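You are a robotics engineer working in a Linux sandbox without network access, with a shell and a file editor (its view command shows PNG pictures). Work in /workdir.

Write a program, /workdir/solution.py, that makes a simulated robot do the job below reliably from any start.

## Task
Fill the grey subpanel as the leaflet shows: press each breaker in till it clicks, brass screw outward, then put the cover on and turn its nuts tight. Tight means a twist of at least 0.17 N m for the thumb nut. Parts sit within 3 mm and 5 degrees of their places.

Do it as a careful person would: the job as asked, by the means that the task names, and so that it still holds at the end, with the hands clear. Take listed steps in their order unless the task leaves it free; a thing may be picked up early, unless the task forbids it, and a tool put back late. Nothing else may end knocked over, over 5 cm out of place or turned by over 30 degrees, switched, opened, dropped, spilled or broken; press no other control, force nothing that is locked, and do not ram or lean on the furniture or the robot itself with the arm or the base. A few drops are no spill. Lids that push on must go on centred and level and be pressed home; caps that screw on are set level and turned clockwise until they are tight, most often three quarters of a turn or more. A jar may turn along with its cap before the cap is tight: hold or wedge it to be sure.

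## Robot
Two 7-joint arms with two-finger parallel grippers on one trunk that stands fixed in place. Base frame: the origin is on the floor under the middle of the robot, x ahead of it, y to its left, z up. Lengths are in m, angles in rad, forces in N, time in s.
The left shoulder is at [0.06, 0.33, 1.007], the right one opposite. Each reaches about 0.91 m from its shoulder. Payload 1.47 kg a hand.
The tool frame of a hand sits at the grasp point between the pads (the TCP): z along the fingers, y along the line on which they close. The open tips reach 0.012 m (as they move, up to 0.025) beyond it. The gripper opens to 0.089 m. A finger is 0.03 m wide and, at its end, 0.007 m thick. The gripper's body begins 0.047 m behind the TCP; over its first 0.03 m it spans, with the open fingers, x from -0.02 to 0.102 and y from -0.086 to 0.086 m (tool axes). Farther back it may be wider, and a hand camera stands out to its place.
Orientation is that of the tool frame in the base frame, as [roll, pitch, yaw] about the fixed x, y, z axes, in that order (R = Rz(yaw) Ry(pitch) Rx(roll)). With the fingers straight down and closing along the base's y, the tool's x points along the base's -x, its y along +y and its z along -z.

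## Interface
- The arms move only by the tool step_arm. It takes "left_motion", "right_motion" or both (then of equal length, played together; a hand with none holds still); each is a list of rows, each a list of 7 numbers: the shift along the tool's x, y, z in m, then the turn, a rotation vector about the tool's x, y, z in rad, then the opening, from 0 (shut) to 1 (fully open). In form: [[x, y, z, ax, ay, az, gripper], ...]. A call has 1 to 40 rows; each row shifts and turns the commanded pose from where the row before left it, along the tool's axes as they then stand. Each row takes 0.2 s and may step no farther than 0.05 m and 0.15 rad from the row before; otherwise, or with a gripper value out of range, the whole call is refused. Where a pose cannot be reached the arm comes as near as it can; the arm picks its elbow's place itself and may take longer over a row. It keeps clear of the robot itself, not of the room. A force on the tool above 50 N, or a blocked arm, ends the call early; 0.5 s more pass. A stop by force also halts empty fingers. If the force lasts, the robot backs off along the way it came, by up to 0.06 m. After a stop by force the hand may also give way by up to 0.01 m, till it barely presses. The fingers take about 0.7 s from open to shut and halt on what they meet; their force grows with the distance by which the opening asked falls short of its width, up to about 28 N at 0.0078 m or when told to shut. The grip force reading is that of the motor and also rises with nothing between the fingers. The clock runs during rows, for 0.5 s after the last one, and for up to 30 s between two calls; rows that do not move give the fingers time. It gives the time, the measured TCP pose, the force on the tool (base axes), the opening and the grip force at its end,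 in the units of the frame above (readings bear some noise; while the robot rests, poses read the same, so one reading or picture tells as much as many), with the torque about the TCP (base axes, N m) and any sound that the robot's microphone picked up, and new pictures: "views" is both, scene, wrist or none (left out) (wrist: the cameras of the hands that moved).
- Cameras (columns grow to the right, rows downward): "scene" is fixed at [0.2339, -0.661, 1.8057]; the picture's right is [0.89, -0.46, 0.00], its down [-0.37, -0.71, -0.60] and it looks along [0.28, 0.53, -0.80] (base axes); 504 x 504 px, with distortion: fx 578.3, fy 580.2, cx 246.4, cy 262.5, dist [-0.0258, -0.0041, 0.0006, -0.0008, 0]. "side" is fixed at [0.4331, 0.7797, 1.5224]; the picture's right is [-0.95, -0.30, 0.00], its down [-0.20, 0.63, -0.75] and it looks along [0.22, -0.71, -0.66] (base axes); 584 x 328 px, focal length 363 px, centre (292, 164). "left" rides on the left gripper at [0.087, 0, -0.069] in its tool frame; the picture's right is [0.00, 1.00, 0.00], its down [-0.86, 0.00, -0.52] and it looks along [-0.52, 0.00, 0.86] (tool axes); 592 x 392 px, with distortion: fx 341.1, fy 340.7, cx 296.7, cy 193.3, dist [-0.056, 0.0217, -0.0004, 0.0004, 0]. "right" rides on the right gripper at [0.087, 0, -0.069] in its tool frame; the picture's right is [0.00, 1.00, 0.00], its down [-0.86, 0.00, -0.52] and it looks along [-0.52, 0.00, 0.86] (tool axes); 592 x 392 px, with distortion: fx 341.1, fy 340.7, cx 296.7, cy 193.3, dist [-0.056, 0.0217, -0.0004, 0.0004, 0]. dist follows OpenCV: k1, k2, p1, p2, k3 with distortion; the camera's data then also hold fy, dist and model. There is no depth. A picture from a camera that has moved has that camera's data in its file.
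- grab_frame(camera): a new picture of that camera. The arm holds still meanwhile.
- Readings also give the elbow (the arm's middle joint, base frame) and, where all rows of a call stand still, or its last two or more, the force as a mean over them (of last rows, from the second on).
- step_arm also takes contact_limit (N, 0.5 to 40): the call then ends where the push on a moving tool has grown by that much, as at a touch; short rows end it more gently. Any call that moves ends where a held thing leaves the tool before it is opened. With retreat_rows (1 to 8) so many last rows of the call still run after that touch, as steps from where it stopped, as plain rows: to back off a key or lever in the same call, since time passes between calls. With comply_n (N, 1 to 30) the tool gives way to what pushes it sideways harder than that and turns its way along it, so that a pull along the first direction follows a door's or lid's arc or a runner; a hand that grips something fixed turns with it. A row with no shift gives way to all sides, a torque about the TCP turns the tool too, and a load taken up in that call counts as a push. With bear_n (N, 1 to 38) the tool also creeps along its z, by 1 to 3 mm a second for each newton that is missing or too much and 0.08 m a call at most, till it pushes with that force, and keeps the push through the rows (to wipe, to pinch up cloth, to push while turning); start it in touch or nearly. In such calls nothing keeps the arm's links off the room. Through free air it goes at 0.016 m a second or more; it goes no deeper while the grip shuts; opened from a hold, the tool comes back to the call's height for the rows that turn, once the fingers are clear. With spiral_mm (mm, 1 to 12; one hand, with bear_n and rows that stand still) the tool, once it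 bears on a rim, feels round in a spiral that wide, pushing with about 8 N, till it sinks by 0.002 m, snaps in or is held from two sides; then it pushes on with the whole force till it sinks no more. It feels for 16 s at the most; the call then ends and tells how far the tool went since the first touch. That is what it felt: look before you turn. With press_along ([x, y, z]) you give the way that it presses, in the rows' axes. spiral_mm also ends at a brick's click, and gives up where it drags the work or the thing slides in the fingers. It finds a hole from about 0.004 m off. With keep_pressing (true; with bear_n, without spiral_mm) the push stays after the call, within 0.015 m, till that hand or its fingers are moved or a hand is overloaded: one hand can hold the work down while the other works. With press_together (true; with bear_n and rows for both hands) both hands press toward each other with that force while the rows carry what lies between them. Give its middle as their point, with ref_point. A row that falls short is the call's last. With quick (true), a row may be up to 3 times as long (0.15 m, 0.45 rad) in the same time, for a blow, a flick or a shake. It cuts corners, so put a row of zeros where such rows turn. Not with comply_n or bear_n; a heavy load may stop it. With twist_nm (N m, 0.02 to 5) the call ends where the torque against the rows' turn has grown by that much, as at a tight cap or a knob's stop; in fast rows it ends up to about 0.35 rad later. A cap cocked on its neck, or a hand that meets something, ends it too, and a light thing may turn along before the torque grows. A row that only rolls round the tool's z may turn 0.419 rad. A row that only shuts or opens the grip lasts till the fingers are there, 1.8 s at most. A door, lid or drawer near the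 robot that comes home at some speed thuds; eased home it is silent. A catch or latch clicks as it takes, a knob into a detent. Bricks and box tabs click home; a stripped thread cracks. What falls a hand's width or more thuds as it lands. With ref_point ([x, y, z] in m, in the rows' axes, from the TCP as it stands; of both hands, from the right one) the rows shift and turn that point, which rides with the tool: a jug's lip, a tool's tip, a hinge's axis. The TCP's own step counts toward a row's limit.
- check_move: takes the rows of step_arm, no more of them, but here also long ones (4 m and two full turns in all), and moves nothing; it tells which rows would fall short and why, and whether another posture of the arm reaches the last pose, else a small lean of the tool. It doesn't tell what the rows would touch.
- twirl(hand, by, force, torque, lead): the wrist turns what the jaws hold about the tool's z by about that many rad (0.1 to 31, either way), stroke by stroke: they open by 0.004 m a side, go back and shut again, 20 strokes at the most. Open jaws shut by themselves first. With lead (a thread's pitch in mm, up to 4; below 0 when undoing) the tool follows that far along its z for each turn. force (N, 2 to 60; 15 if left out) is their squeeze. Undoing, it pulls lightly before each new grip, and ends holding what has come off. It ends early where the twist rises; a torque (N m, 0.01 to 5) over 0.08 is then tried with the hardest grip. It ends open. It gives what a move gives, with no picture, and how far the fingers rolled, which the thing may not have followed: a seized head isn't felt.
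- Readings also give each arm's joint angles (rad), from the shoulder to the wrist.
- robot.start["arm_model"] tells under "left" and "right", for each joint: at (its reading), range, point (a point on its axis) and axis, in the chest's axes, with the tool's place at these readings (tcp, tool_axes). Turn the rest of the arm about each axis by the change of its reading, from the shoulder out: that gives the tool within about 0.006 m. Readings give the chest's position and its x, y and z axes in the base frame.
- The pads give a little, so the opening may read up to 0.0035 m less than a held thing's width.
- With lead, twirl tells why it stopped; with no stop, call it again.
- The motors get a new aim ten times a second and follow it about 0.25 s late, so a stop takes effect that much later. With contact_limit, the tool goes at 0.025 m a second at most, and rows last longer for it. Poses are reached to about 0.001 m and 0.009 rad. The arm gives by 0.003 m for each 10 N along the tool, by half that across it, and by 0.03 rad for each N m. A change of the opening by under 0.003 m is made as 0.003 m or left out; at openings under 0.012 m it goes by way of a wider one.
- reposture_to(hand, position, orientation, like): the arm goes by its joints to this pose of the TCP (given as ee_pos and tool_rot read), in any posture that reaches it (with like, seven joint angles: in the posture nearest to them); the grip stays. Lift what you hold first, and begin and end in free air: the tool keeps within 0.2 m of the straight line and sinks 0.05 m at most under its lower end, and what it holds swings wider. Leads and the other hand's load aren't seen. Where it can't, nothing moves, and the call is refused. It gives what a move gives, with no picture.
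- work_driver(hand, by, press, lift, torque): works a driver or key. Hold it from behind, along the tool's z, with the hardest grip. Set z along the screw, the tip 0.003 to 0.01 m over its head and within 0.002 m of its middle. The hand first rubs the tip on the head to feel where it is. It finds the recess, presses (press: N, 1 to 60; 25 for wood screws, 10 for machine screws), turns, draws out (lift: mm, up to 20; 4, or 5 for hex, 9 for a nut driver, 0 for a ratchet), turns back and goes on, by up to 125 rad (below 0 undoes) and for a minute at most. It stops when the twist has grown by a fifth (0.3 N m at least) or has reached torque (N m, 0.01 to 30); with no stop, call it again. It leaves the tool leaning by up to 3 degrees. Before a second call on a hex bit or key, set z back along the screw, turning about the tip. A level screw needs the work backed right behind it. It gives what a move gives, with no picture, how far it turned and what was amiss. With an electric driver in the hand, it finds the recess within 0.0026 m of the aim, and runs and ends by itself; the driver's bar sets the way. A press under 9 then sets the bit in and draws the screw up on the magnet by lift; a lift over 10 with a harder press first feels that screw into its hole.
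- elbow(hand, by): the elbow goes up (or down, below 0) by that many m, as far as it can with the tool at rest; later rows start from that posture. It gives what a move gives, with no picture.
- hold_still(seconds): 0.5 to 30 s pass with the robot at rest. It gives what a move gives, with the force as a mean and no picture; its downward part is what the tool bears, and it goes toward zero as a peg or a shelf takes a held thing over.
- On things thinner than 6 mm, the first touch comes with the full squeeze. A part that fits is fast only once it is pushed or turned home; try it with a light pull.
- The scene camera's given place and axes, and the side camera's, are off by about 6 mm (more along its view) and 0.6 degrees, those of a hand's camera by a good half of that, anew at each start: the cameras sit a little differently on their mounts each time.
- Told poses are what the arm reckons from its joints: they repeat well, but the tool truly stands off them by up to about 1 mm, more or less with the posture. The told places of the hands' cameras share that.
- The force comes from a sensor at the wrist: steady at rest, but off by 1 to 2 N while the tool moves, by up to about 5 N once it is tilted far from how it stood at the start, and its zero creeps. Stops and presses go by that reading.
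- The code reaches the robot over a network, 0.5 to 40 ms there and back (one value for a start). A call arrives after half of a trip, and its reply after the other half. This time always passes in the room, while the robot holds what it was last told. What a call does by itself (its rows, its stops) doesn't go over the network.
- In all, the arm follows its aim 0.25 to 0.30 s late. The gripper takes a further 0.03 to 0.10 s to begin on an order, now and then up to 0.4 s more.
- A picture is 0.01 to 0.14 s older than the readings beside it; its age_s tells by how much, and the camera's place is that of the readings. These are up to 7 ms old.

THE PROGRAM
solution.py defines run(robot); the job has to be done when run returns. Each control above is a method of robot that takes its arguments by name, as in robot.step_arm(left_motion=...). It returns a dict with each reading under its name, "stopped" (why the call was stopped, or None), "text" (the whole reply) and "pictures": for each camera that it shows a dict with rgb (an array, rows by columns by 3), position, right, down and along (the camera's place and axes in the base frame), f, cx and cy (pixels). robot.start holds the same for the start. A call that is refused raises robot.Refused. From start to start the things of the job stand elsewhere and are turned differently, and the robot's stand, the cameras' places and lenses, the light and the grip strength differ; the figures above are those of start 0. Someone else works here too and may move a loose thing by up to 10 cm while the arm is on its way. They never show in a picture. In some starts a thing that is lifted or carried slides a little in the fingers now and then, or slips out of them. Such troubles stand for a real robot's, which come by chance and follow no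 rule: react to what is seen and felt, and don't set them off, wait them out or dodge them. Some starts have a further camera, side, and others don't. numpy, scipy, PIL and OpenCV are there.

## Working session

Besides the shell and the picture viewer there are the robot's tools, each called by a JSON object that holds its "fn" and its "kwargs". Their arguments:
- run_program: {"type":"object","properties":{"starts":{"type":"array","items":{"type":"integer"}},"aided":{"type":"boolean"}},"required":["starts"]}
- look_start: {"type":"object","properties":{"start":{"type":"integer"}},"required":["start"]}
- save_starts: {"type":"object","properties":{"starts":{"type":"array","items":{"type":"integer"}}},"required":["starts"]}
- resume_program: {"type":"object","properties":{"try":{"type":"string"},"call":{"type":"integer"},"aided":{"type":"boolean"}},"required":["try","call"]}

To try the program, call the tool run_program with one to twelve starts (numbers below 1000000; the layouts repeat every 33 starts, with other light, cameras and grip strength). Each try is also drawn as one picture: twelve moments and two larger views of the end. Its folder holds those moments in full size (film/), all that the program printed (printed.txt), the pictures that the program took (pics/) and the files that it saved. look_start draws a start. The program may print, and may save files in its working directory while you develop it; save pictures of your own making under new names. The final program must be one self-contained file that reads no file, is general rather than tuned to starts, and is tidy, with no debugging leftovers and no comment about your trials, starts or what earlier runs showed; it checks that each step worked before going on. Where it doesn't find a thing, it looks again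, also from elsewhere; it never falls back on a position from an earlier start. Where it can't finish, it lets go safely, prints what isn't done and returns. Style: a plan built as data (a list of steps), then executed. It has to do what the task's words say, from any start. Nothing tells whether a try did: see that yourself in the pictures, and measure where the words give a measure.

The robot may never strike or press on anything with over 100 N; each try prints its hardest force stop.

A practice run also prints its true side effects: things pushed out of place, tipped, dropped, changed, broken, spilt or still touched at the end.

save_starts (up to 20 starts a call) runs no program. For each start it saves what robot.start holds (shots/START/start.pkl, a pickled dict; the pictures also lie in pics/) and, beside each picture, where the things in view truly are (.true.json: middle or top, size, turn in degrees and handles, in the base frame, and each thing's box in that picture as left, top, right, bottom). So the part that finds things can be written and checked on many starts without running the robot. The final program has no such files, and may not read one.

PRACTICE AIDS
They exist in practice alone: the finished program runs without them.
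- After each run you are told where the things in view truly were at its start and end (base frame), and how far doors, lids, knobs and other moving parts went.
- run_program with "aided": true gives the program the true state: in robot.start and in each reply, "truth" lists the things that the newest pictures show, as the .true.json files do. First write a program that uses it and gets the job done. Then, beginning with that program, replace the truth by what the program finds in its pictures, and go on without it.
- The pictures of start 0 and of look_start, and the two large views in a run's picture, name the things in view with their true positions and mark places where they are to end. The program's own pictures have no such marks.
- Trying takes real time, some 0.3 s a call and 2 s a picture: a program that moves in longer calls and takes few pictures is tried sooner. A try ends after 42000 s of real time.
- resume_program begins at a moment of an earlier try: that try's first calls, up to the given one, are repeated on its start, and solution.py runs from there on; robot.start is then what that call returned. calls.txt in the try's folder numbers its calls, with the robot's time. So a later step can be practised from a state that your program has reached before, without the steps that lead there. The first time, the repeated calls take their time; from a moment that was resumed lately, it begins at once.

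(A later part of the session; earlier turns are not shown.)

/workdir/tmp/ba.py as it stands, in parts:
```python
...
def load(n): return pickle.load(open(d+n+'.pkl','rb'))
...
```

View /workdir/tmp/a.png

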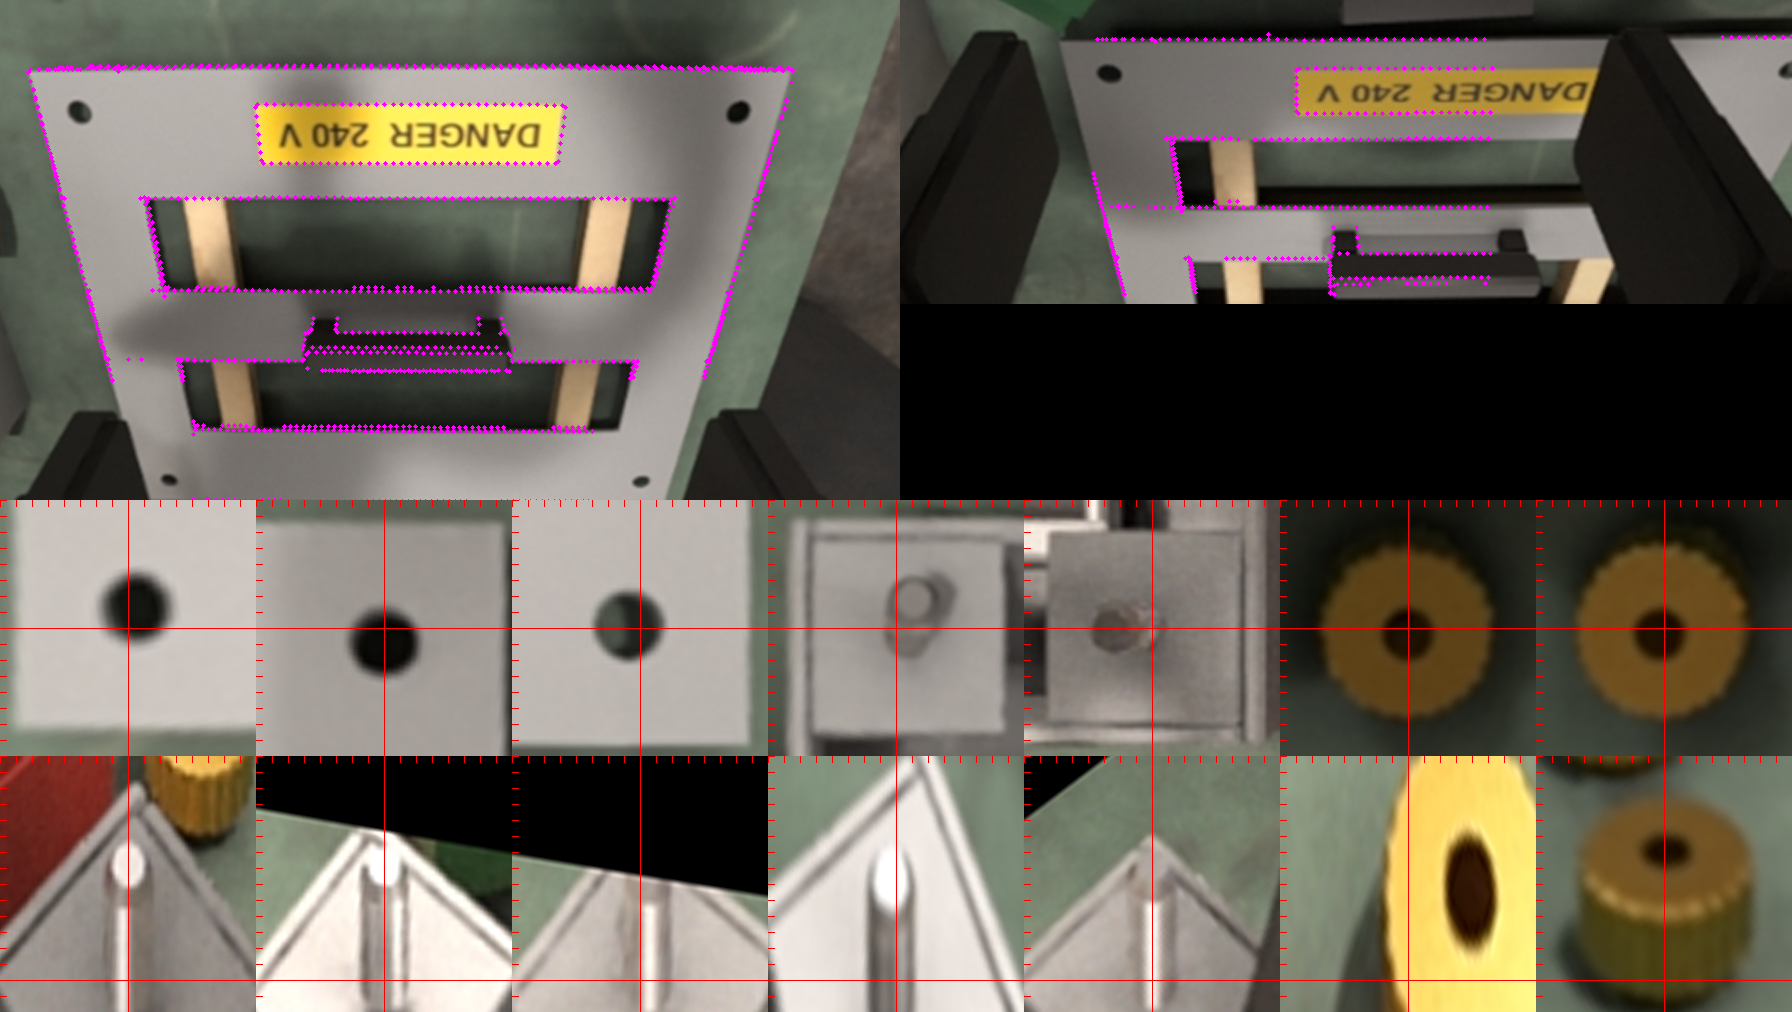

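```bash
cd /workdir && ls && ls dev tmp runs && cat dev/base0.py dev/kin0.py dev/base1.py
```

```text
dev
pics
runs
shots
solution.py
start0
tmp
dev:
base0.py
base1.py
e1.py
e2.py
e3.py
e4.py
e5.py
kin0.py

runs:
003_start1
004_start0
005_start0
006_start0
007_start0
008_start0
009_start0
010_start0

tmp:
a.png
b.png
ba.py
cam.py
efit.py
fitbrk.py
fitcov.py
fitpanel.py
he0.pkl
lib.py
panelpar.pkl
sheet.py
truth.py
import numpy as np, cv2, pickle, os, time
from scipy.spatial.transform import Rotation as Rot
np.set_printoptions(precision=4, suppress=True, linewidth=160)
DOWN=np.array([[-1.,0,0],[0,1,0],[0,0,-1]])
def Rz(a): return Rot.from_euler('z',a,degrees=True).as_matrix()
def Ry(a): return Rot.from_euler('y',a,degrees=True).as_matrix()
def Rx(a): return Rot.from_euler('x',a,degrees=True).as_matrix()
CAMP=np.array([0.087,0,-0.069])
class B:
    def __init__(s,robot):
        s.r=robot; s.last=dict(robot.start); s.g={'left':1.,'right':1.}; s.n=0; s.pics={}
    def upd(s,o):
        s.last.update(o); return o
    def pose(s,h):
        return np.array(s.last[h+'_ee_pos']),Rot.from_euler('xyz',s.last[h+'_tool_rot']).as_matrix()
    def rows(s,h,p,R,g=None,step=0.04,ang=0.13):
        p0,R0=s.pose(h); g=s.g[h] if g is None else g
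        rv=Rot.from_matrix(R0.T@R).as_rotvec()
        n=int(max(1,np.ceil(np.linalg.norm(p-p0)/step),np.ceil(np.linalg.norm(rv)/ang)))
        out=[]; Rk=R0
        for k in range(n):
            out.append([*map(float,Rk.T@(p-p0)/n),*map(float,rv/n),g]); Rk=Rk@Rot.from_rotvec(rv/n).as_matrix()
        s.g[h]=g
        return out
    def go(s,h,p,R,g=None,step=0.04,say=True,**kw):
        p=np.array(p,float); rows=s.rows(h,p,R,g,step)
        for k in range(0,len(rows),40):
            o=s.upd(s.r.step_arm(**{h+'_motion':rows[k:k+40]},**kw))
        p1,R1=s.pose(h)
        if say: print('go',h,p,'err',(p1-p)*1000,np.degrees(Rot.from_matrix(R1@R.T).as_rotvec()),'F',o[h+'_wrist_force'],'w',o[h+'_grip_width'],o[h+'_grasp_force'],o['stopped'],'q',o[h+'_joint angles'])
        return o
    def pic(s,cam,name):
        o=s.r.grab_frame(camera=cam); p=o['pictures'][cam]
        s.pics[name]=dict(p); 
        if cam in('left','right'): s.pics[name]['tool']=s.pose(cam)
        pickle.dump(s.pics[name],open(name+'.pkl','wb'))
        return o
    def look(s,h,campos,R,name):
        s.go(h,np.array(campos)-R@CAMP,R); return s.pic(h,name)
class Kin:
    def __init__(s,robot_start,h):
        m=robot_start['arm_model'][h]
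        C=np.array(robot_start['chest axes']).T; c=np.array(robot_start['chest position'])
        s.at=np.array(m['at']); s.lo,s.hi=np.array(m['range']).T
        s.pt=np.array(m['point'])@C.T+c; ax=np.array(m['axis'])@C.T; s.ax=ax/np.linalg.norm(ax,axis=1)[:,None]
        s.tcp=C@np.array(m['tcp'])+c; u,_,vt=np.linalg.svd(C@np.array(m['tool_axes']).T); s.R0=u@vt
        s.h=h
    def fk(s,q):
        Rs=Rot.from_rotvec(s.ax*(np.asarray(q)-s.at)[:,None]).as_matrix()
        R=np.eye(3); t=np.zeros(3); P=np.zeros((7,3)); A=np.zeros((7,3))
        for i in range(7):
            P[i]=R@s.pt[i]+t; A[i]=R@s.ax[i]
            t=t+R@(s.pt[i]-Rs[i]@s.pt[i]); R=R@Rs[i]
        return R@s.tcp+t,R@s.R0,P,A
    def ik(s,p,R,q0,rest=None,it=60):
        q=np.array(q0,float)
        for k in range(it):
            p1,R1,P,A=s.fk(q)
            e=np.r_[p-p1,0.3*Rot.from_matrix(R@R1.T).as_rotvec()]
            J=np.vstack([np.cross(A,p1-P).T,0.3*A.T])
            Ji=J.T@np.linalg.inv(J@J.T+1e-4*np.eye(6))
            dq=Ji@e
            if k<it-15:
                g=np.zeros(7); g[2]=-q[2]*0.3
                dq+=(np.eye(7)-np.linalg.pinv(J)@J)@g
            dq*=min(1,0.4/max(np.abs(dq).max(),1e-9))
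            q=np.clip(q+dq,s.lo+0.03,s.hi-0.03); q[3]=max(q[3],0.4)
        p1,R1,_,_=s.fk(q)
        return q,np.linalg.norm(p1-p)+0.3*Rot.from_matrix(R@R1.T).magnitude()
    def solve(s,p,R):
        best=None
        sg=1 if s.h=='right' else -1
        az=np.arctan2(p[1]-s.pt[0][1],p[0]-s.pt[0][0]); ax=np.arctan2(R[1,0],R[0,0])
        q7=(az-ax+np.pi)%(2*np.pi)-np.pi
        q,e=s.ik(p,R,[sg*az,0.6,0,1.3,0,1.2,np.clip(sg*q7,-2.9,2.9)])
        return q,e
def tool(heading,lean):
    """tool x towards heading (deg), the wrist leaning back from it by lean"""
    return Rz(heading)@Ry(-lean)@np.array([[1.,0,0],[0,-1,0],[0,0,-1]])
class X(B):
    def __init__(s,robot):
        B.__init__(s,robot); s.K={h:Kin(robot.start,h) for h in('left','right')}
        s.cmd={h:B.pose(s,h) for h in s.K}
        for h in s.K: s.g[h]=min(1,s.last[h+'_grip_width']/0.0888)
    def rep(s,h,p,R):
        q,e=s.K[h].solve(np.array(p),R)
        o=s.upd(s.r.reposture_to(hand=h,position=list(map(float,p)),orientation=Rot.from_matrix(R).as_euler('xyz').tolist(),like=q.tolist()))
        s.cmd[h]=(np.array(p),R); print('rep',e,q,o[h+'_joint angles'])
    def say(s,h,tag,o):
        extra=[l for l in o['text'].split('\n') if not l.startswith(('left','right','chest','clock','stops so'))]
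        print(tag,o['clock'],o[h+'_ee_pos'],'F',o[h+'_wrist_force'],'M',o[h+'_moment'],'w',o[h+'_grip_width'],o[h+'_grasp_force'],[e[:60] for e in extra] or '')
    def mv(s,h,p,R=None,g=None,step=0.04,ang=0.13,tag=None,still=0,**kw):
        p0,R0=s.cmd[h]; R=R0 if R is None else R; p=np.array(p,float); g=s.g[h] if g is None else g; s.g[h]=g
        rv=Rot.from_matrix(R0.T@R).as_rotvec()
        n=int(max(1,np.ceil(np.linalg.norm(p-p0)/step),np.ceil(np.linalg.norm(rv)/ang)))
        rows=[]; Rk=R0
        for k in range(n):
            rows.append([*map(float,Rk.T@(p-p0)/n),*map(float,rv/n),g]); Rk=Rk@Rot.from_rotvec(rv/n).as_matrix()
        rows+=[[0,0,0,0,0,0,g]]*still
        s.cmd[h]=(p,R)
        for k in range(0,len(rows),40):
            o=s.upd(s.r.step_arm(**{h+'_motion':rows[k:k+40]},**kw))
            if o['stopped']: s.cmd[h]=s.pose(h); break
        if tag: s.say(h,tag,o)
        return o
    def trim(s,h,p,R):
        for k in range(3):
            p1,R1=s.pose(h); dr=Rot.from_matrix(R@R1.T)
            if np.linalg.norm(p1-p)<0.0005 and dr.magnitude()<0.006: break
            s.mv(h,s.cmd[h][0]+0.8*(p-p1),Rot.from_rotvec(dr.as_rotvec()*0.8).as_matrix()@s.cmd[h][1])
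    def by(s,h,d,**kw): return s.mv(h,s.cmd[h][0]+d,**kw)
    def grip(s,h,w,tag=None): return s.mv(h,s.cmd[h][0],g=w/0.0888,tag=tag)
def gpose(pos,heading,far,t,c,d,tip=0.0247):
    R=Rz(heading)@tool(0 if far else 180,t)
    return np.array(pos)+Rz(heading)@[c,0,0.0642-d]-R@[-0.015,0,tip],R
UP=np.array([0,0,1.])
```

```bash
cd /workdir && cat tmp/cam.py tmp/efit.py && cat dev/e5.py
```

```text
import numpy as np, cv2, pickle
class Cam:
    def __init__(s,p):
        s.rgb=p.get('rgb'); s.pos=np.array(p['position'],float)
        s.R=np.array([p['right'],p['down'],p['along']],float)
        u,_,vt=np.linalg.svd(s.R); s.R=u@vt
        s.K=np.array([[p['f'],0,p['cx']],[0,p.get('fy',p['f']),p['cy']],[0,0,1.]])
        s.dist=np.array(p.get('dist',np.zeros(5)),float)
    def proj(s,P):
        P=np.asarray(P,float); q=(P-s.pos)@s.R.T
        x=q[...,0]/q[...,2]; y=q[...,1]/q[...,2]; r2=x*x+y*y
        k1,k2,p1,p2,k3=s.dist; g=1+r2*(k1+r2*(k2+r2*k3))
        xd=x*g+2*p1*x*y+p2*(r2+2*x*x); yd=y*g+p1*(r2+2*y*y)+2*p2*x*y
        return np.stack([s.K[0,0]*xd+s.K[0,2],s.K[1,1]*yd+s.K[1,2]],-1)
    def ray(s,uv):
        uv=np.asarray(uv,float).reshape(-1,1,2)
        n=cv2.undistortPoints(uv,s.K,s.dist).reshape(-1,2)
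        return np.c_[n,np.ones(len(n))]@s.R
    def onz(s,uv,z):
        d=s.ray(uv); return s.pos+d*((z-s.pos[2])/d[:,2])[:,None]
def tri(cams,uvs):
    A=np.zeros((3,3)); b=np.zeros(3)
    for c,uv in zip(cams,uvs):
        d=c.ray(uv)[0]; d/=np.linalg.norm(d); M=np.eye(3)-np.outer(d,d); A+=M; b+=M@c.pos
    return np.linalg.solve(A,b)
def start(i): return pickle.load(open(f'/workdir/shots/{i}/start.pkl','rb'))
def warp(c,o,ex,ey,w,h):
    g=np.array(o)+np.arange(w)[None,:,None]*np.array(ex)+np.arange(h)[:,None,None]*np.array(ey)
    uv=c.proj(g).astype(np.float32)
    return cv2.remap(c.rgb,uv[...,0],uv[...,1],cv2.INTER_CUBIC)
def save(name,rgb): cv2.imwrite(name,np.ascontiguousarray(rgb[...,::-1]))
from ba import *
from scipy.spatial import ConvexHull
import itertools
def boxpts(x0,x1,y0,y1,z0,z1,c=0,ct=None):
    # chamfer c on upright edges, ct on top edges
    ct=c if ct is None else ct
    if c==0 and ct==0: return np.array(list(itertools.product((x0,x1),(y0,y1),(z0,z1))),float)
    P=[]
    for (x,sx),(y,sy) in itertools.product(((x0,1),(x1,-1)),((y0,1),(y1,-1))):
        for z in (z0,z1-ct):
            P+=[(x+sx*c,y,z)]+([(x,y+sy*c,z)] if c else [])
        if ct: P.append((x+sx*ct,y+sy*ct,z1))
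    return np.array(P,float)
def topo(P):
    h=ConvexHull(P); E=[]
    for i,(sm,nb) in enumerate(zip(h.simplices,h.neighbors)):
        for k in range(3):
            j=nb[k]
            if j>i and h.equations[i,:3]@h.equations[j,:3]<0.995: E.append((sm[(k+1)%3],sm[(k+2)%3],h.equations[i,:3],h.equations[j,:3]))
    return E,np.unique(h.equations.round(7),axis=0)
def hidden(P,eye,eqs,eps=0.0001):
    out=np.zeros(len(P),bool); D=eye-P
    for eq in eqs:
        a=P@eq[:,:3].T+eq[:,3]+eps; b=D@eq[:,:3].T
        t=-a/np.where(np.abs(b)<1e-12,1e-12,b)
        t0=np.where(b<0,t,0).max(1).clip(0); t1=np.where(b>=0,t,1).min(1).clip(None,1)
        out|=t0<t1
    return out
def samples(solids,step=0.002,margin=0.001):
    """index pairs into the stacked vertices, t"""
    I=[];J=[];T=[];N=[];eqs=[];o=0
    for P in solids:
        E,eq=topo(P); eqs.append(eq)
        for a,b,n1,n2 in E:
            L=np.linalg.norm(P[a]-P[b])
            if L<0.004: continue
            t=np.linspace(margin/L,1-margin/L,max(2,int(L/step)))
            I+=[a+o]*len(t);J+=[b+o]*len(t);T+=list(t); N+=[(n1,n2)]*len(t)
        o+=len(P)
    return np.array(I),np.array(J),np.array(T)[:,None],np.array(N),eqs
def fingers(uv):
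    u=np.abs(uv[:,0]-296); v=uv[:,1]
    return (v>240)&(u>100)&(u<200+(v-240)*0.7)
def search(c,P,T,reach):
    if not hasattr(c,'f'): c.f=cv2.GaussianBlur(c.rgb.astype(np.float32),(0,0),0.6)
    uv=c.proj(P); t=c.proj(P+T*1e-4)-uv; t/=np.linalg.norm(t,axis=1)[:,None]+1e-12; n=t[:,::-1]*[1,-1]
    s=np.arange(-reach-1,reach+1.01,0.5)
    prof=0
    for k in(-1.5,0,1.5):
        g=(uv[:,None]+t[:,None]*k+n[:,None]*s[None,:,None]).astype(np.float32)
        prof=prof+cv2.remap(c.f,g[...,0],g[...,1],cv2.INTER_CUBIC,borderMode=cv2.BORDER_REPLICATE)/3
    G=np.linalg.norm(prof[:,2:]-prof[:,:-2],axis=2); s=s[1:-1]
    pk=(G[:,1:-1]>=G[:,2:])&(G[:,1:-1]>G[:,:-2])
    k=(np.sqrt(G[:,1:-1])*pk*np.exp(-(s[1:-1]/reach)**2)).argmax(1)+1; r=np.arange(len(P))
    a,b,e=G[r,k-1],G[r,k],G[r,k+1]
    off=s[k]+0.25*(a-e)/np.minimum(a-2*b+e,-1e-6)
    ok=pk[r,k-1]&(b>4)&(uv[:,0]>4)&(uv[:,0]<587)&(uv[:,1]>4)&(uv[:,1]<387)&~fingers(uv)
    return n,(n*uv).sum(1)+off,ok,b
def Rz(a): return Rot.from_euler('z',a).as_matrix()
def draw(c,P,s=3):
    im=cv2.resize(c.rgb,None,fx=s,fy=s,interpolation=cv2.INTER_CUBIC)
    for u in c.proj(P): 
        if np.abs(u).max()<2000: cv2.circle(im,tuple(((u+.5)*s-.5).round().astype(int)),2,(255,0,255),-1)
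    return im
def pfit(build,par,obs,reaches=(4,3,2,1.5,1.5),fixed=(),prior=None,step=0.002):
    """obs: list of (cam getter(par), pose getter(par))"""
    par=dict(par); keys=[k for k in par if k not in fixed]; p0=dict(par)
    for reach in reaches:
        S=build(par); I,J,T,N,eqs=samples(S,step); V=np.vstack(S); P=V[I]*(1-T)+V[J]*T; D=V[J]-V[I]; D/=np.linalg.norm(D,axis=1)[:,None]
        M=[]
        for cg,pg in obs:
            c=cg(par); R,t=pg(par); eye=R.T@(c.pos-t)
            k=np.flatnonzero(~hidden(P+[0,0,0],eye,eqs)&(P[:,2]>0.0005)&((P@R.T+t-c.pos)@c.R[2]>0.04))
            n,dd,ok,b=search(c,P[k]@R.T+t,D[k]@R.T,reach)
            M.append((k[ok],n[ok],dd[ok],np.minimum(b[ok]/20,1)))
        def res(x):
            q=dict(par); q.update(zip(keys,x)); V=np.vstack(build(q)); P=V[I]*(1-T)+V[J]*T; o=[]
            for (cg,pg),(k,n,dd,w) in zip(obs,M):
                R,t=pg(q); o.append(w*((cg(q).proj(P[k]@R.T+t)*n).sum(1)-dd))
            o.append([(q[k]-p0[k])*(prior or {}).get(k,0.05) for k in keys])
            return np.concatenate(o)
        r=least_squares(res,[par[k] for k in keys],loss='cauchy',f_scale=max(0.3,reach/4),diff_step=None,max_nfev=8)
        par.update(zip(keys,r.x)); print(reach,len(r.fun),np.median(np.abs(r.fun)).round(3))
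    return par,[(cg(par),P[m[0]]@pg(par)[0].T+pg(par)[1]) for (cg,pg),m in zip(obs,M)]
def run(robot):
    if 'arm_model' not in robot.start: robot.start['arm_model']=pickle.load(open('/workdir/shots/0/start.pkl','rb'))['arm_model']
    b=X(robot); h='right'
    b.grip(h,0)
    for t,c,dz in ((20,0.0,0),(20,0.003,0),(25,0.018,0),(20,0.009,0.0065)):
      p,R=gpose((0.715-0.0393,-0.020+0.0381,0.7515+dz),180,False,t,c,0.0)
      b.mv(h,p+UP*0.02,R); b.mv(h,p+UP*0.004,R); b.trim(h,p+UP*0.004,R); print('rest z',t,c,p)
      for f in (3,20,30):
        o=b.by(h,-UP*0.06,step=0.003,contact_limit=f,tag='limit %d'%f)
        b.mv(h,p+UP*0.004,R); b.trim(h,p+UP*0.004,R)
        if o.get('heard'): break
      b.by(h,UP*0.02)
      if o.get('heard'): break
    b.by(h,UP*0.06); b.grip(h,0.0888); o=b.pic(h,'r_done'); print([t for t in o['truth'] if abs(t['centre'][1]-0.04)<0.04])
```

```bash
cd /workdir && cat tmp/ba.py tmp/fitpanel.py tmp/fitbrk.py tmp/fitcov.py tmp/truth.py tmp/sheet.py; python3 -c "
import pickle
p=pickle.load(open('tmp/panelpar.pkl','rb')); print({k:round(float(v),4) for k,v in p.items()})"; ls shots/0 shots/0/pics; cat shots/0/pics/000_scene.true.json | head -80
```

```text
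from sheet import *
from scipy.optimize import least_squares
from scipy.spatial.transform import Rotation as Rot
np.set_printoptions(precision=4,suppress=True,linewidth=150)
d='/workdir/runs/005_start0/'
def load(n): return pickle.load(open(d+n+'.pkl','rb'))
def corr(p,x):
    c=Cam(p); c.pos=c.pos+c.R.T@x[:3]; c.R=Rot.from_rotvec(x[3:]).as_matrix().T@c.R; return c
if __name__=='__main__':
  out={}
  for h,names in (('r',['r%02d'%i for i in range(17)]),('l',['l%02d'%i for i in list(range(11))+[14,15]])):
    P=[load(n) for n in names]; C=[Cam(p) for p in P]
    sift=cv2.SIFT_create(contrastThreshold=0.015,enable_precise_upscale=True)
    F=[sift.detectAndCompute(cv2.cvtColor(p['rgb'],cv2.COLOR_RGB2GRAY),None) for p in P]
    M=[]
    for i in range(len(P)):
        for j in range(i):
            m=cv2.BFMatcher().knnMatch(F[i][1],F[j][1],k=2)
            m=[a for a,b in m if a.distance<0.8*b.distance]
            if len(m)<5: continue
            u=np.array([F[i][0][a.queryIdx].pt for a in m]); v=np.array([F[j][0][a.trainIdx].pt for a in m])
            M.append((i,j,u,v))
    def res(x,M,full=False):
        C=[corr(p,x) for p in P]; o=[]
        for i,j,u,v in M:
            a=C[i].ray(u); b=C[j].ray(v); n=np.cross(a,b); s=np.linalg.norm(n,axis=1); t=C[j].pos-C[i].pos
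            la=np.einsum('ij,ij->i',np.cross(t,b),n)/s**2
            e=n@t/s
            z=C[i].pos[2]+la*a[:,2]
            o.append((e,z,s) if full else e*1000)
        return o if full else np.concatenate(o)
    x=np.zeros(6)
    for thr in (0.008,0.003,0.0015):
        M2=[]
        for (i,j,u,v),(e,z,s) in zip(M,res(x,M,True)):
            k=(np.abs(e)<thr)&(z>0.73)&(z<0.83)&(s>0.1)
            if k.any(): M2.append((i,j,u[k],v[k]))
        r=least_squares(res,x,args=(M2,),loss='cauchy',f_scale=0.4,x_scale=[1e-3]*3+[3e-3]*3); x=r.x
        print(h,len(r.fun),np.median(np.abs(r.fun)),x[:3]*1000,np.degrees(x[3:]))
    out[h]=x
  pickle.dump(out,open('he0.pkl','wb'))
from efit import *
import copy
def build(p):
    S=[]; pt=p['pitch']
    for k in range(8):
        y=(k-3.5)*pt; S.append(boxpts(-p['tl'],p['tl'],y-p['tw'],y+p['tw'],p['bz']-1,p['bz']+0.2))
    S.append(boxpts(-p['bx'],p['bx'],-p['by'],p['by'],-5,p['bz']))
    for sg in(-1,1):
        for k in range(9):
            y=(k-4)*pt
            S.append(np.array([(sg*x,y+dy,z) for x in(p['bx']-2,p['a0']+1.5) for dy,z in((-p['rw'],-5),(p['rw'],-5),(-p['rw'],p['rz']),(p['rw'],p['rz']),(0,p['rt']))]))
        S.append(np.array([(sg*x,y,z) for y in(-p['ry'],p['ry']) for x,z in((p['a0'],-5),(p['a1'],-5),(p['a0'],p['rat']),(p['a1'],p['rat']))]))
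        S.append(boxpts(*sorted((sg*p['wx'],sg*(p['wx']-p['wt']))),-p['wy'],p['wy'],-5,p['wz']))
        S.append(boxpts(-p['wx']+0.3,p['wx']-0.3,*sorted((sg*p['wy'],sg*(p['wy']-p['wt']))),-5,p['wz']))
        for s2 in(-1,1):
            S.append(boxpts(*sorted((sg*p['gx'],sg*(p['wx']-1))),*sorted((s2*p['gy'],s2*(p['wy']-1))),p['gz']-p['gt'],p['gz']))
    S.append(boxpts(-p['wx']+1,p['wx']-1,-p['wy']+1,p['wy']-1,-5,p['fz']))
    return [s/1000 for s in S]
par=dict(pitch=25.4,tl=15,tw=6.4,bz=22.5,bx=16.6,by=103,a0=77,a1=83,a2=78,ry=103,rw=1.7,rz=19,rt=21,raz=21,rat=21.5,wx=110,wy=135,wt=2,wz=62,gx=83,gy=108,gz=61.5,gt=3,fz=8,X=714.8,Y=-20.3,A=0)
X=pickle.load(open('he0.pkl','rb'))
names=['r%02d'%i for i in range(9)]+['l%02d'%i for i in range(7)]
obs=[]
for h in 'rl':
    for i in range(6): par[h+str(i)]=X[h][i]*(1000 if i<3 else 200)
for n in names:
    c0=Cam(load(n)); c0.f=cv2.GaussianBlur(c0.rgb.astype(np.float32),(0,0),0.6)
    def cg(p,c0=c0,h=n[0]):
        c=copy.copy(c0); x=np.array([p[h+str(i)] for i in range(6)])
        c.pos=c.pos+c.R.T@x[:3]/1000; c.R=Rot.from_rotvec(x[3:]/200).as_matrix().T@c.R; return c
    obs.append((cg,lambda p:(Rz(p['A']/100),np.array([p['X'],p['Y'],740])/1000)))
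if __name__=='__main__':
    par,vis=pfit(build,par,obs,step=0.006,reaches=(3,2,2,1.5,1.5,1.2),prior={k:0.5 for k in par})
    print({k:round(float(v),2) for k,v in par.items()}); pickle.dump(par,open('panelpar.pkl','wb'))
    save('a.png',np.hstack([draw(*vis[2])[100:700,400:1300],draw(*vis[5])[300:900,:900]]))
from efit import *
import copy
pp=pickle.load(open('panelpar.pkl','rb'))
def cam(n):
    c=Cam(load(n)); x=np.array([pp[n[0]+str(i)] for i in range(6)])
    c.pos=c.pos+c.R.T@x[:3]/1000; c.R=Rot.from_rotvec(x[3:]/200).as_matrix().T@c.R; return c
def build(p):
    S=[boxpts(p['f0'],p['f1'],-p['fw'],p['fw'],0,p['fz']+1),boxpts(-p['L'],p['L'],-p['w'],p['w'],p['fz'],p['sz']),
       boxpts(p['n0'],p['n1'],-p['nw'],p['nw'],p['sz']-1,p['nz'],0,p['c']),boxpts(p['t0'],p['t1'],-p['tw'],p['tw'],p['nz']-1,p['tz'],0,1)]
    return [s/1000 for s in S]
if __name__=='__main__':
  ims=[]
  for par,B,names in [(dict(f0=-22,f1=37,fw=10.5,fz=13,L=38,w=12.4,sz=53,n0=-20,n1=21,nw=12,nz=65,c=1,t0=6,t1=14,tw=7,tz=71),[(689,-301,180),(657,-460,171),(630,-189,176),(605,-249,178),(563,-304,169)],['r%02d'%i for i in range(9,17)]),
    (dict(f0=-22,f1=37,fw=23.2,fz=13,L=38,w=25.1,sz=53,n0=-20,n1=21,nw=24.7,nz=65,c=1,t0=6,t1=14,tw=20,tz=71),[(583,282,183),(580,187,143),(563,383,173)],['l07','l08','l09','l10','l14'])]:
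    obs=[]; C=[cam(n) for n in names]
    for i,b in enumerate(B):
        par.update({f'X{i}':b[0],f'Y{i}':b[1],f'A{i}':b[2]})
        for c in C: obs.append((lambda p,c=c:c,lambda p,i=i:(Rz(np.radians(p[f'A{i}'])),np.array([p[f'X{i}'],p[f'Y{i}'],740])/1000)))
    par,vis=pfit(build,par,obs,reaches=(5,4,3,2,2,1.5,1.5),prior={k:0.3 for k in par},step=0.003)
    print({k:round(float(v),2) for k,v in par.items()})
    ims.append(draw(*vis[3 if len(ims) else 11])[330:930,450:1350] if not len(ims) else draw(*vis[1])[300:900,450:1350])
  save('b.png',np.hstack(ims))
from fitbrk import *
import ba
def cyl(x,y,r,z0,z1,n=10):
    a=np.arange(n)*2*np.pi/n; r=r/np.cos(np.pi/n)**0.6
    return np.array([(x+r*np.cos(t),y+r*np.sin(t),z) for t in a for z in (z0,z1)])
def build(p):
    z0,z1=14,p['z']
    S=[boxpts(-p['c'],p['c'],-p['Ly'],p['Ly'],z0,z1)]
    for s in(-1,1):
        S.append(boxpts(*sorted((s*p['o'],s*p['Lx'])),-p['Ly'],p['Ly'],z0,z1))
        S.append(boxpts(-p['Lx'],p['Lx'],*sorted((s*p['wy'],s*p['Ly'])),z0,z1))
        S.append(boxpts(-p['pw'],p['pw'],*sorted((s*p['p0'],s*p['p1'])),z1-1,p['h0']+1))
    S.append(boxpts(-p['hw'],p['hw'],-p['hl'],p['hl'],p['h0'],p['h1'],0,1.5))
    S.append(boxpts(p['y0'],p['y1'],-p['yl'],p['yl'],z1-1,z1+.1))
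    return [s/1000 for s in S]
par=dict(z=16,c=17,o=61,Lx=110,Ly=135,wy=103,pw=5,p0=30,p1=40,h0=30,h1=40,hw=6,hl=45,y0=-98,y1=-76,yl=55,X=770,Y=302,A=0)
C=[cam(n) for n in ('l14','l15','l10','l09','l08','l07','l06','l00')]
c=Cam(pickle.load(open('/workdir/runs/004_start0/cov1.pkl','rb')))
for nm in('cov1','brk3'):
    c=Cam(pickle.load(open(f'/workdir/runs/004_start0/{nm}.pkl','rb'))); x=np.array([pp['l'+str(i)] for i in range(6)])
    c.pos=c.pos+c.R.T@x[:3]/1000; c.R=Rot.from_rotvec(x[3:]/200).as_matrix().T@c.R; C.append(c)
obs=[(lambda p,c=c:c,lambda p:(Rz(p['A']/100),np.array([p['X'],p['Y'],740])/1000)) for c in C]
par,vis=pfit(build,par,obs,reaches=(6,5,4,3,2,2,1.5,1.5),prior={k:0.3 for k in par},step=0.003)
print({k:round(float(v),2) for k,v in par.items()})
a=draw(*vis[8],s=2)[100:600,200:1100]; b=draw(*vis[9],s=2)[480:784,200:1100]
s=1/8000
def patch(c,p): 
    im=warp(c,np.array(p)+[0.016,0.016,0],(0,-s,0),(-s,0,0),256,256).copy()
    for k in range(0,256,16): cv2.line(im,(k,0),(k,6 if k!=128 else 256),(255,0,0)); cv2.line(im,(0,k),(6 if k!=128 else 256,k),(255,0,0))
    return im
z=0.74+par['z']/1000
row=[patch(C[0],(0.77-0.096,0.302+0.121,z)),patch(C[6],(0.77+0.096,0.302-0.121,z)),patch(C[5],(0.77-0.096,0.302-0.121,z)),patch(cam('l06'),(0.715+0.096,-0.02+0.121,0.8025)),patch(cam('r08'),(0.715-0.096,-0.02-0.121,0.8025)),patch(cam('l05'),(0.551,0.018,0.755)),patch(cam('l05'),(0.538,0.06,0.755))]
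# studs from the side
def side(c,p):
    d=np.array(p)-c.pos; d[2]=0; d/=np.linalg.norm(d); ex=np.cross(d,[0,0,1])
    im=warp(c,np.array(p)-ex*0.016+[0,0,0.028],ex*s,(0,0,-s),256,256).copy()
    for k in range(0,256,16): cv2.line(im,(k,0),(k,6 if k!=128 else 256),(255,0,0)); cv2.line(im,(0,k),(6 if k!=224 else 256,k),(255,0,0))
    return im
row2=[side(cam('r03'),(0.619,-0.141,0.8025)),side(cam('r01'),(0.619,0.101,0.8025)),side(cam('r01'),(0.811,-0.141,0.8025)),side(cam('l03'),(0.619,0.101,0.8025)),side(cam('r04'),(0.811,-0.141,0.8025)),side(cam('r11'),(0.5625,-0.19,0.74)),side(cam('l10'),(0.538,0.06,0.74))]
top=np.hstack([a,np.vstack([b,np.zeros((196,900,3),np.uint8)])])[:,:1792]
save('a.png',np.vstack([top,np.hstack(row),np.hstack(row2)]))
import json,glob,pickle
def truth(i):
    out=[]
    for f in glob.glob(f'shots/{i}/pics/*.true.json'):
        for t in json.load(open(f))['things']:
            if not any(o['name']==t['name'] and o.get('centre')==t.get('centre') for o in out): out.append(t)
    return out
if __name__=='__main__':
  for i in range(33):
    T=truth(i)
    s=pickle.load(open(f'shots/{i}/start.pkl','rb'))
    print(i,s['left_ee_pos'],s['right_ee_pos'],s['chest position'],list(s['pictures']), 'z',T[0]['foot_top_z'])
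    names=sorted(set(t['name'] for t in T))
    print('   ',{n:sum(t['name']==n for t in T) for n in names})
import sys,glob,os
from cam import *
def sheet(ims,cols,name,scale=1):
    ims=[cv2.resize(np.ascontiguousarray(i),None,fx=scale,fy=scale,interpolation=cv2.INTER_CUBIC if scale>1 else cv2.INTER_AREA) for i in ims]
    while len(ims)%cols: ims.append(ims[0]*0)
    save(name,np.vstack([np.hstack(ims[r:r+cols]) for r in range(0,len(ims),cols)]))
def lab(im,t):
    im=np.ascontiguousarray(im).copy(); cv2.putText(im,t,(5,22),0,0.8,(255,255,0),2); return im
{'pitch': 25.3628, 'tl': 14.9887, 'tw': 6.3898, 'bz': 22.6466, 'bx': 16.6472, 'by': 102.8816, 'a0': 77.9265, 'a1': 84.1094, 'a2': 78.0, 'ry': 103.8502, 'rw': 1.7582, 'rz': 18.4613, 'rt': 22.6696, 'raz': 21.0, 'rat': 20.9013, 'wx': 109.9364, 'wy': 134.9773, 'wt': 3.0071, 'wz': 62.4613, 'gx': 82.5719, 'gy': 107.5879, 'gz': 63.7221, 'gt': 3.5666, 'fz': 8.0, 'X': 714.6492, 'Y': -20.2576, 'A': -0.1455, 'r0': 0.9213, 'r1': -1.2917, 'r2': 9.9704, 'r3': -1.0625, 'r4': -0.2556, 'r5': 0.8369, 'l0': -3.0631, 'l1': 1.1071, 'l2': 3.3683, 'l3': -1.3285, 'l4': -1.2557, 'l5': 0.6812}
shots/0:
pics
start.pkl

shots/0/pics:
000_left.json
000_left.png
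000_left.true.json
000_right.json
000_right.png
000_right.true.json
000_scene.json
000_scene.png
000_scene.true.json
000_side.json
000_side.png
000_side.true.json
{"time_s": 0.0, "things": [{"name": "main breaker", "centre": [0.583, 0.282, 0.776], "size": [0.05, 0.076, 0.071], "yaw": -87.0, "tilt": 0, "foot_top_z": [0.74, 0.811], "box": [175, 170, 212, 208]}, {"name": "red breaker", "centre": [0.689, -0.301, 0.775], "size": [0.025, 0.076, 0.071], "yaw": -90.0, "tilt": 0, "foot_top_z": [0.74, 0.811], "box": [341, 342, 383, 378]}, {"name": "red breaker", "centre": [0.822, -0.309, 0.775], "size": [0.025, 0.076, 0.071], "yaw": -81.0, "tilt": 0, "foot_top_z": [0.74, 0.811], "box": [398, 318, 437, 356]}, {"name": "blue breaker", "centre": [0.76, -0.204, 0.775], "size": [0.025, 0.076, 0.071], "yaw": -92.0, "tilt": 0, "foot_top_z": [0.74, 0.811], "box": [344, 293, 384, 326]}, {"name": "white breaker", "centre": [0.734, -0.368, 0.775], "size": [0.025, 0.076, 0.071], "yaw": -87.0, "tilt": 0, "foot_top_z": [0.74, 0.811], "box": [379, 359, 421, 397]}, {"name": "blue breaker", "centre": [0.802, -0.257, 0.775], "size": [0.025, 0.076, 0.071], "yaw": -83.0, "tilt": 0, "foot_top_z": [0.74, 0.811], "box": [375, 303, 414, 340]}, {"name": "blue breaker", "centre": [0.563, -0.304, 0.775], "size": [0.025, 0.076, 0.071], "yaw": -101.0, "tilt": 0, "foot_top_z": [0.74, 0.811], "box": [287, 373, 330, 404]}, {"name": "blue breaker", "centre": [0.657, -0.46, 0.775], "size": [0.025, 0.076, 0.071], "yaw": -99.0, "tilt": 0, "foot_top_z": [0.74, 0.811], "box": [372, 419, 420, 453]}, {"name": "red breaker", "centre": [0.63, -0.189, 0.775], "size": [0.025, 0.076, 0.071], "yaw": -94.0, "tilt": 0, "foot_top_z": [0.74, 0.811], "box": [288, 312, 328, 345]}, {"name": "double breaker", "centre": [0.58, 0.187,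 0.776], "size": [0.05, 0.076, 0.071], "yaw": -127.0, "tilt": 0, "foot_top_z": [0.74, 0.811], "box": [190, 197, 226, 231]}, {"name": "white breaker", "centre": [0.6, -0.366, 0.775], "size": [0.025, 0.076, 0.071], "yaw": -95.0, "tilt": 0, "foot_top_z": [0.74, 0.811], "box": [320, 389, 364, 425]}, {"name": "red breaker", "centre": [0.605, -0.249, 0.775], "size": [0.025, 0.076, 0.071], "yaw": -92.0, "tilt": 0, "foot_top_z": [0.74, 0.811], "box": [293, 339, 333, 374]}, {"name": "double breaker", "centre": [0.563, 0.383, 0.776], "size": [0.05, 0.076, 0.071], "yaw": -97.0, "tilt": 0, "foot_top_z": [0.74, 0.811], "box": [152, 148, 188, 183]}, {"name": "panel cover", "centre": [0.77, 0.302, 0.767], "size": [0.27, 0.22, 0.026], "yaw": -90.0, "tilt": 0, "foot_top_z": [0.754, 0.78], "box": [197, 121, 319, 214]}, {"name": "thumb nut", "centre": [0.538, 0.06, 0.747], "size": [0.022, 0.022, 0.015], "yaw": -102.0, "tilt": 0, "foot_top_z": [0.74, 0.755], "box": [211, 259, 221, 269]}, {"name": "thumb nut", "centre": [0.551, 0.018, 0.747], "size": [0.022, 0.022, 0.015], "yaw": -91.0, "tilt": 0, "foot_top_z": [0.74, 0.755], "box": [225, 271, 235, 281]}]}
```

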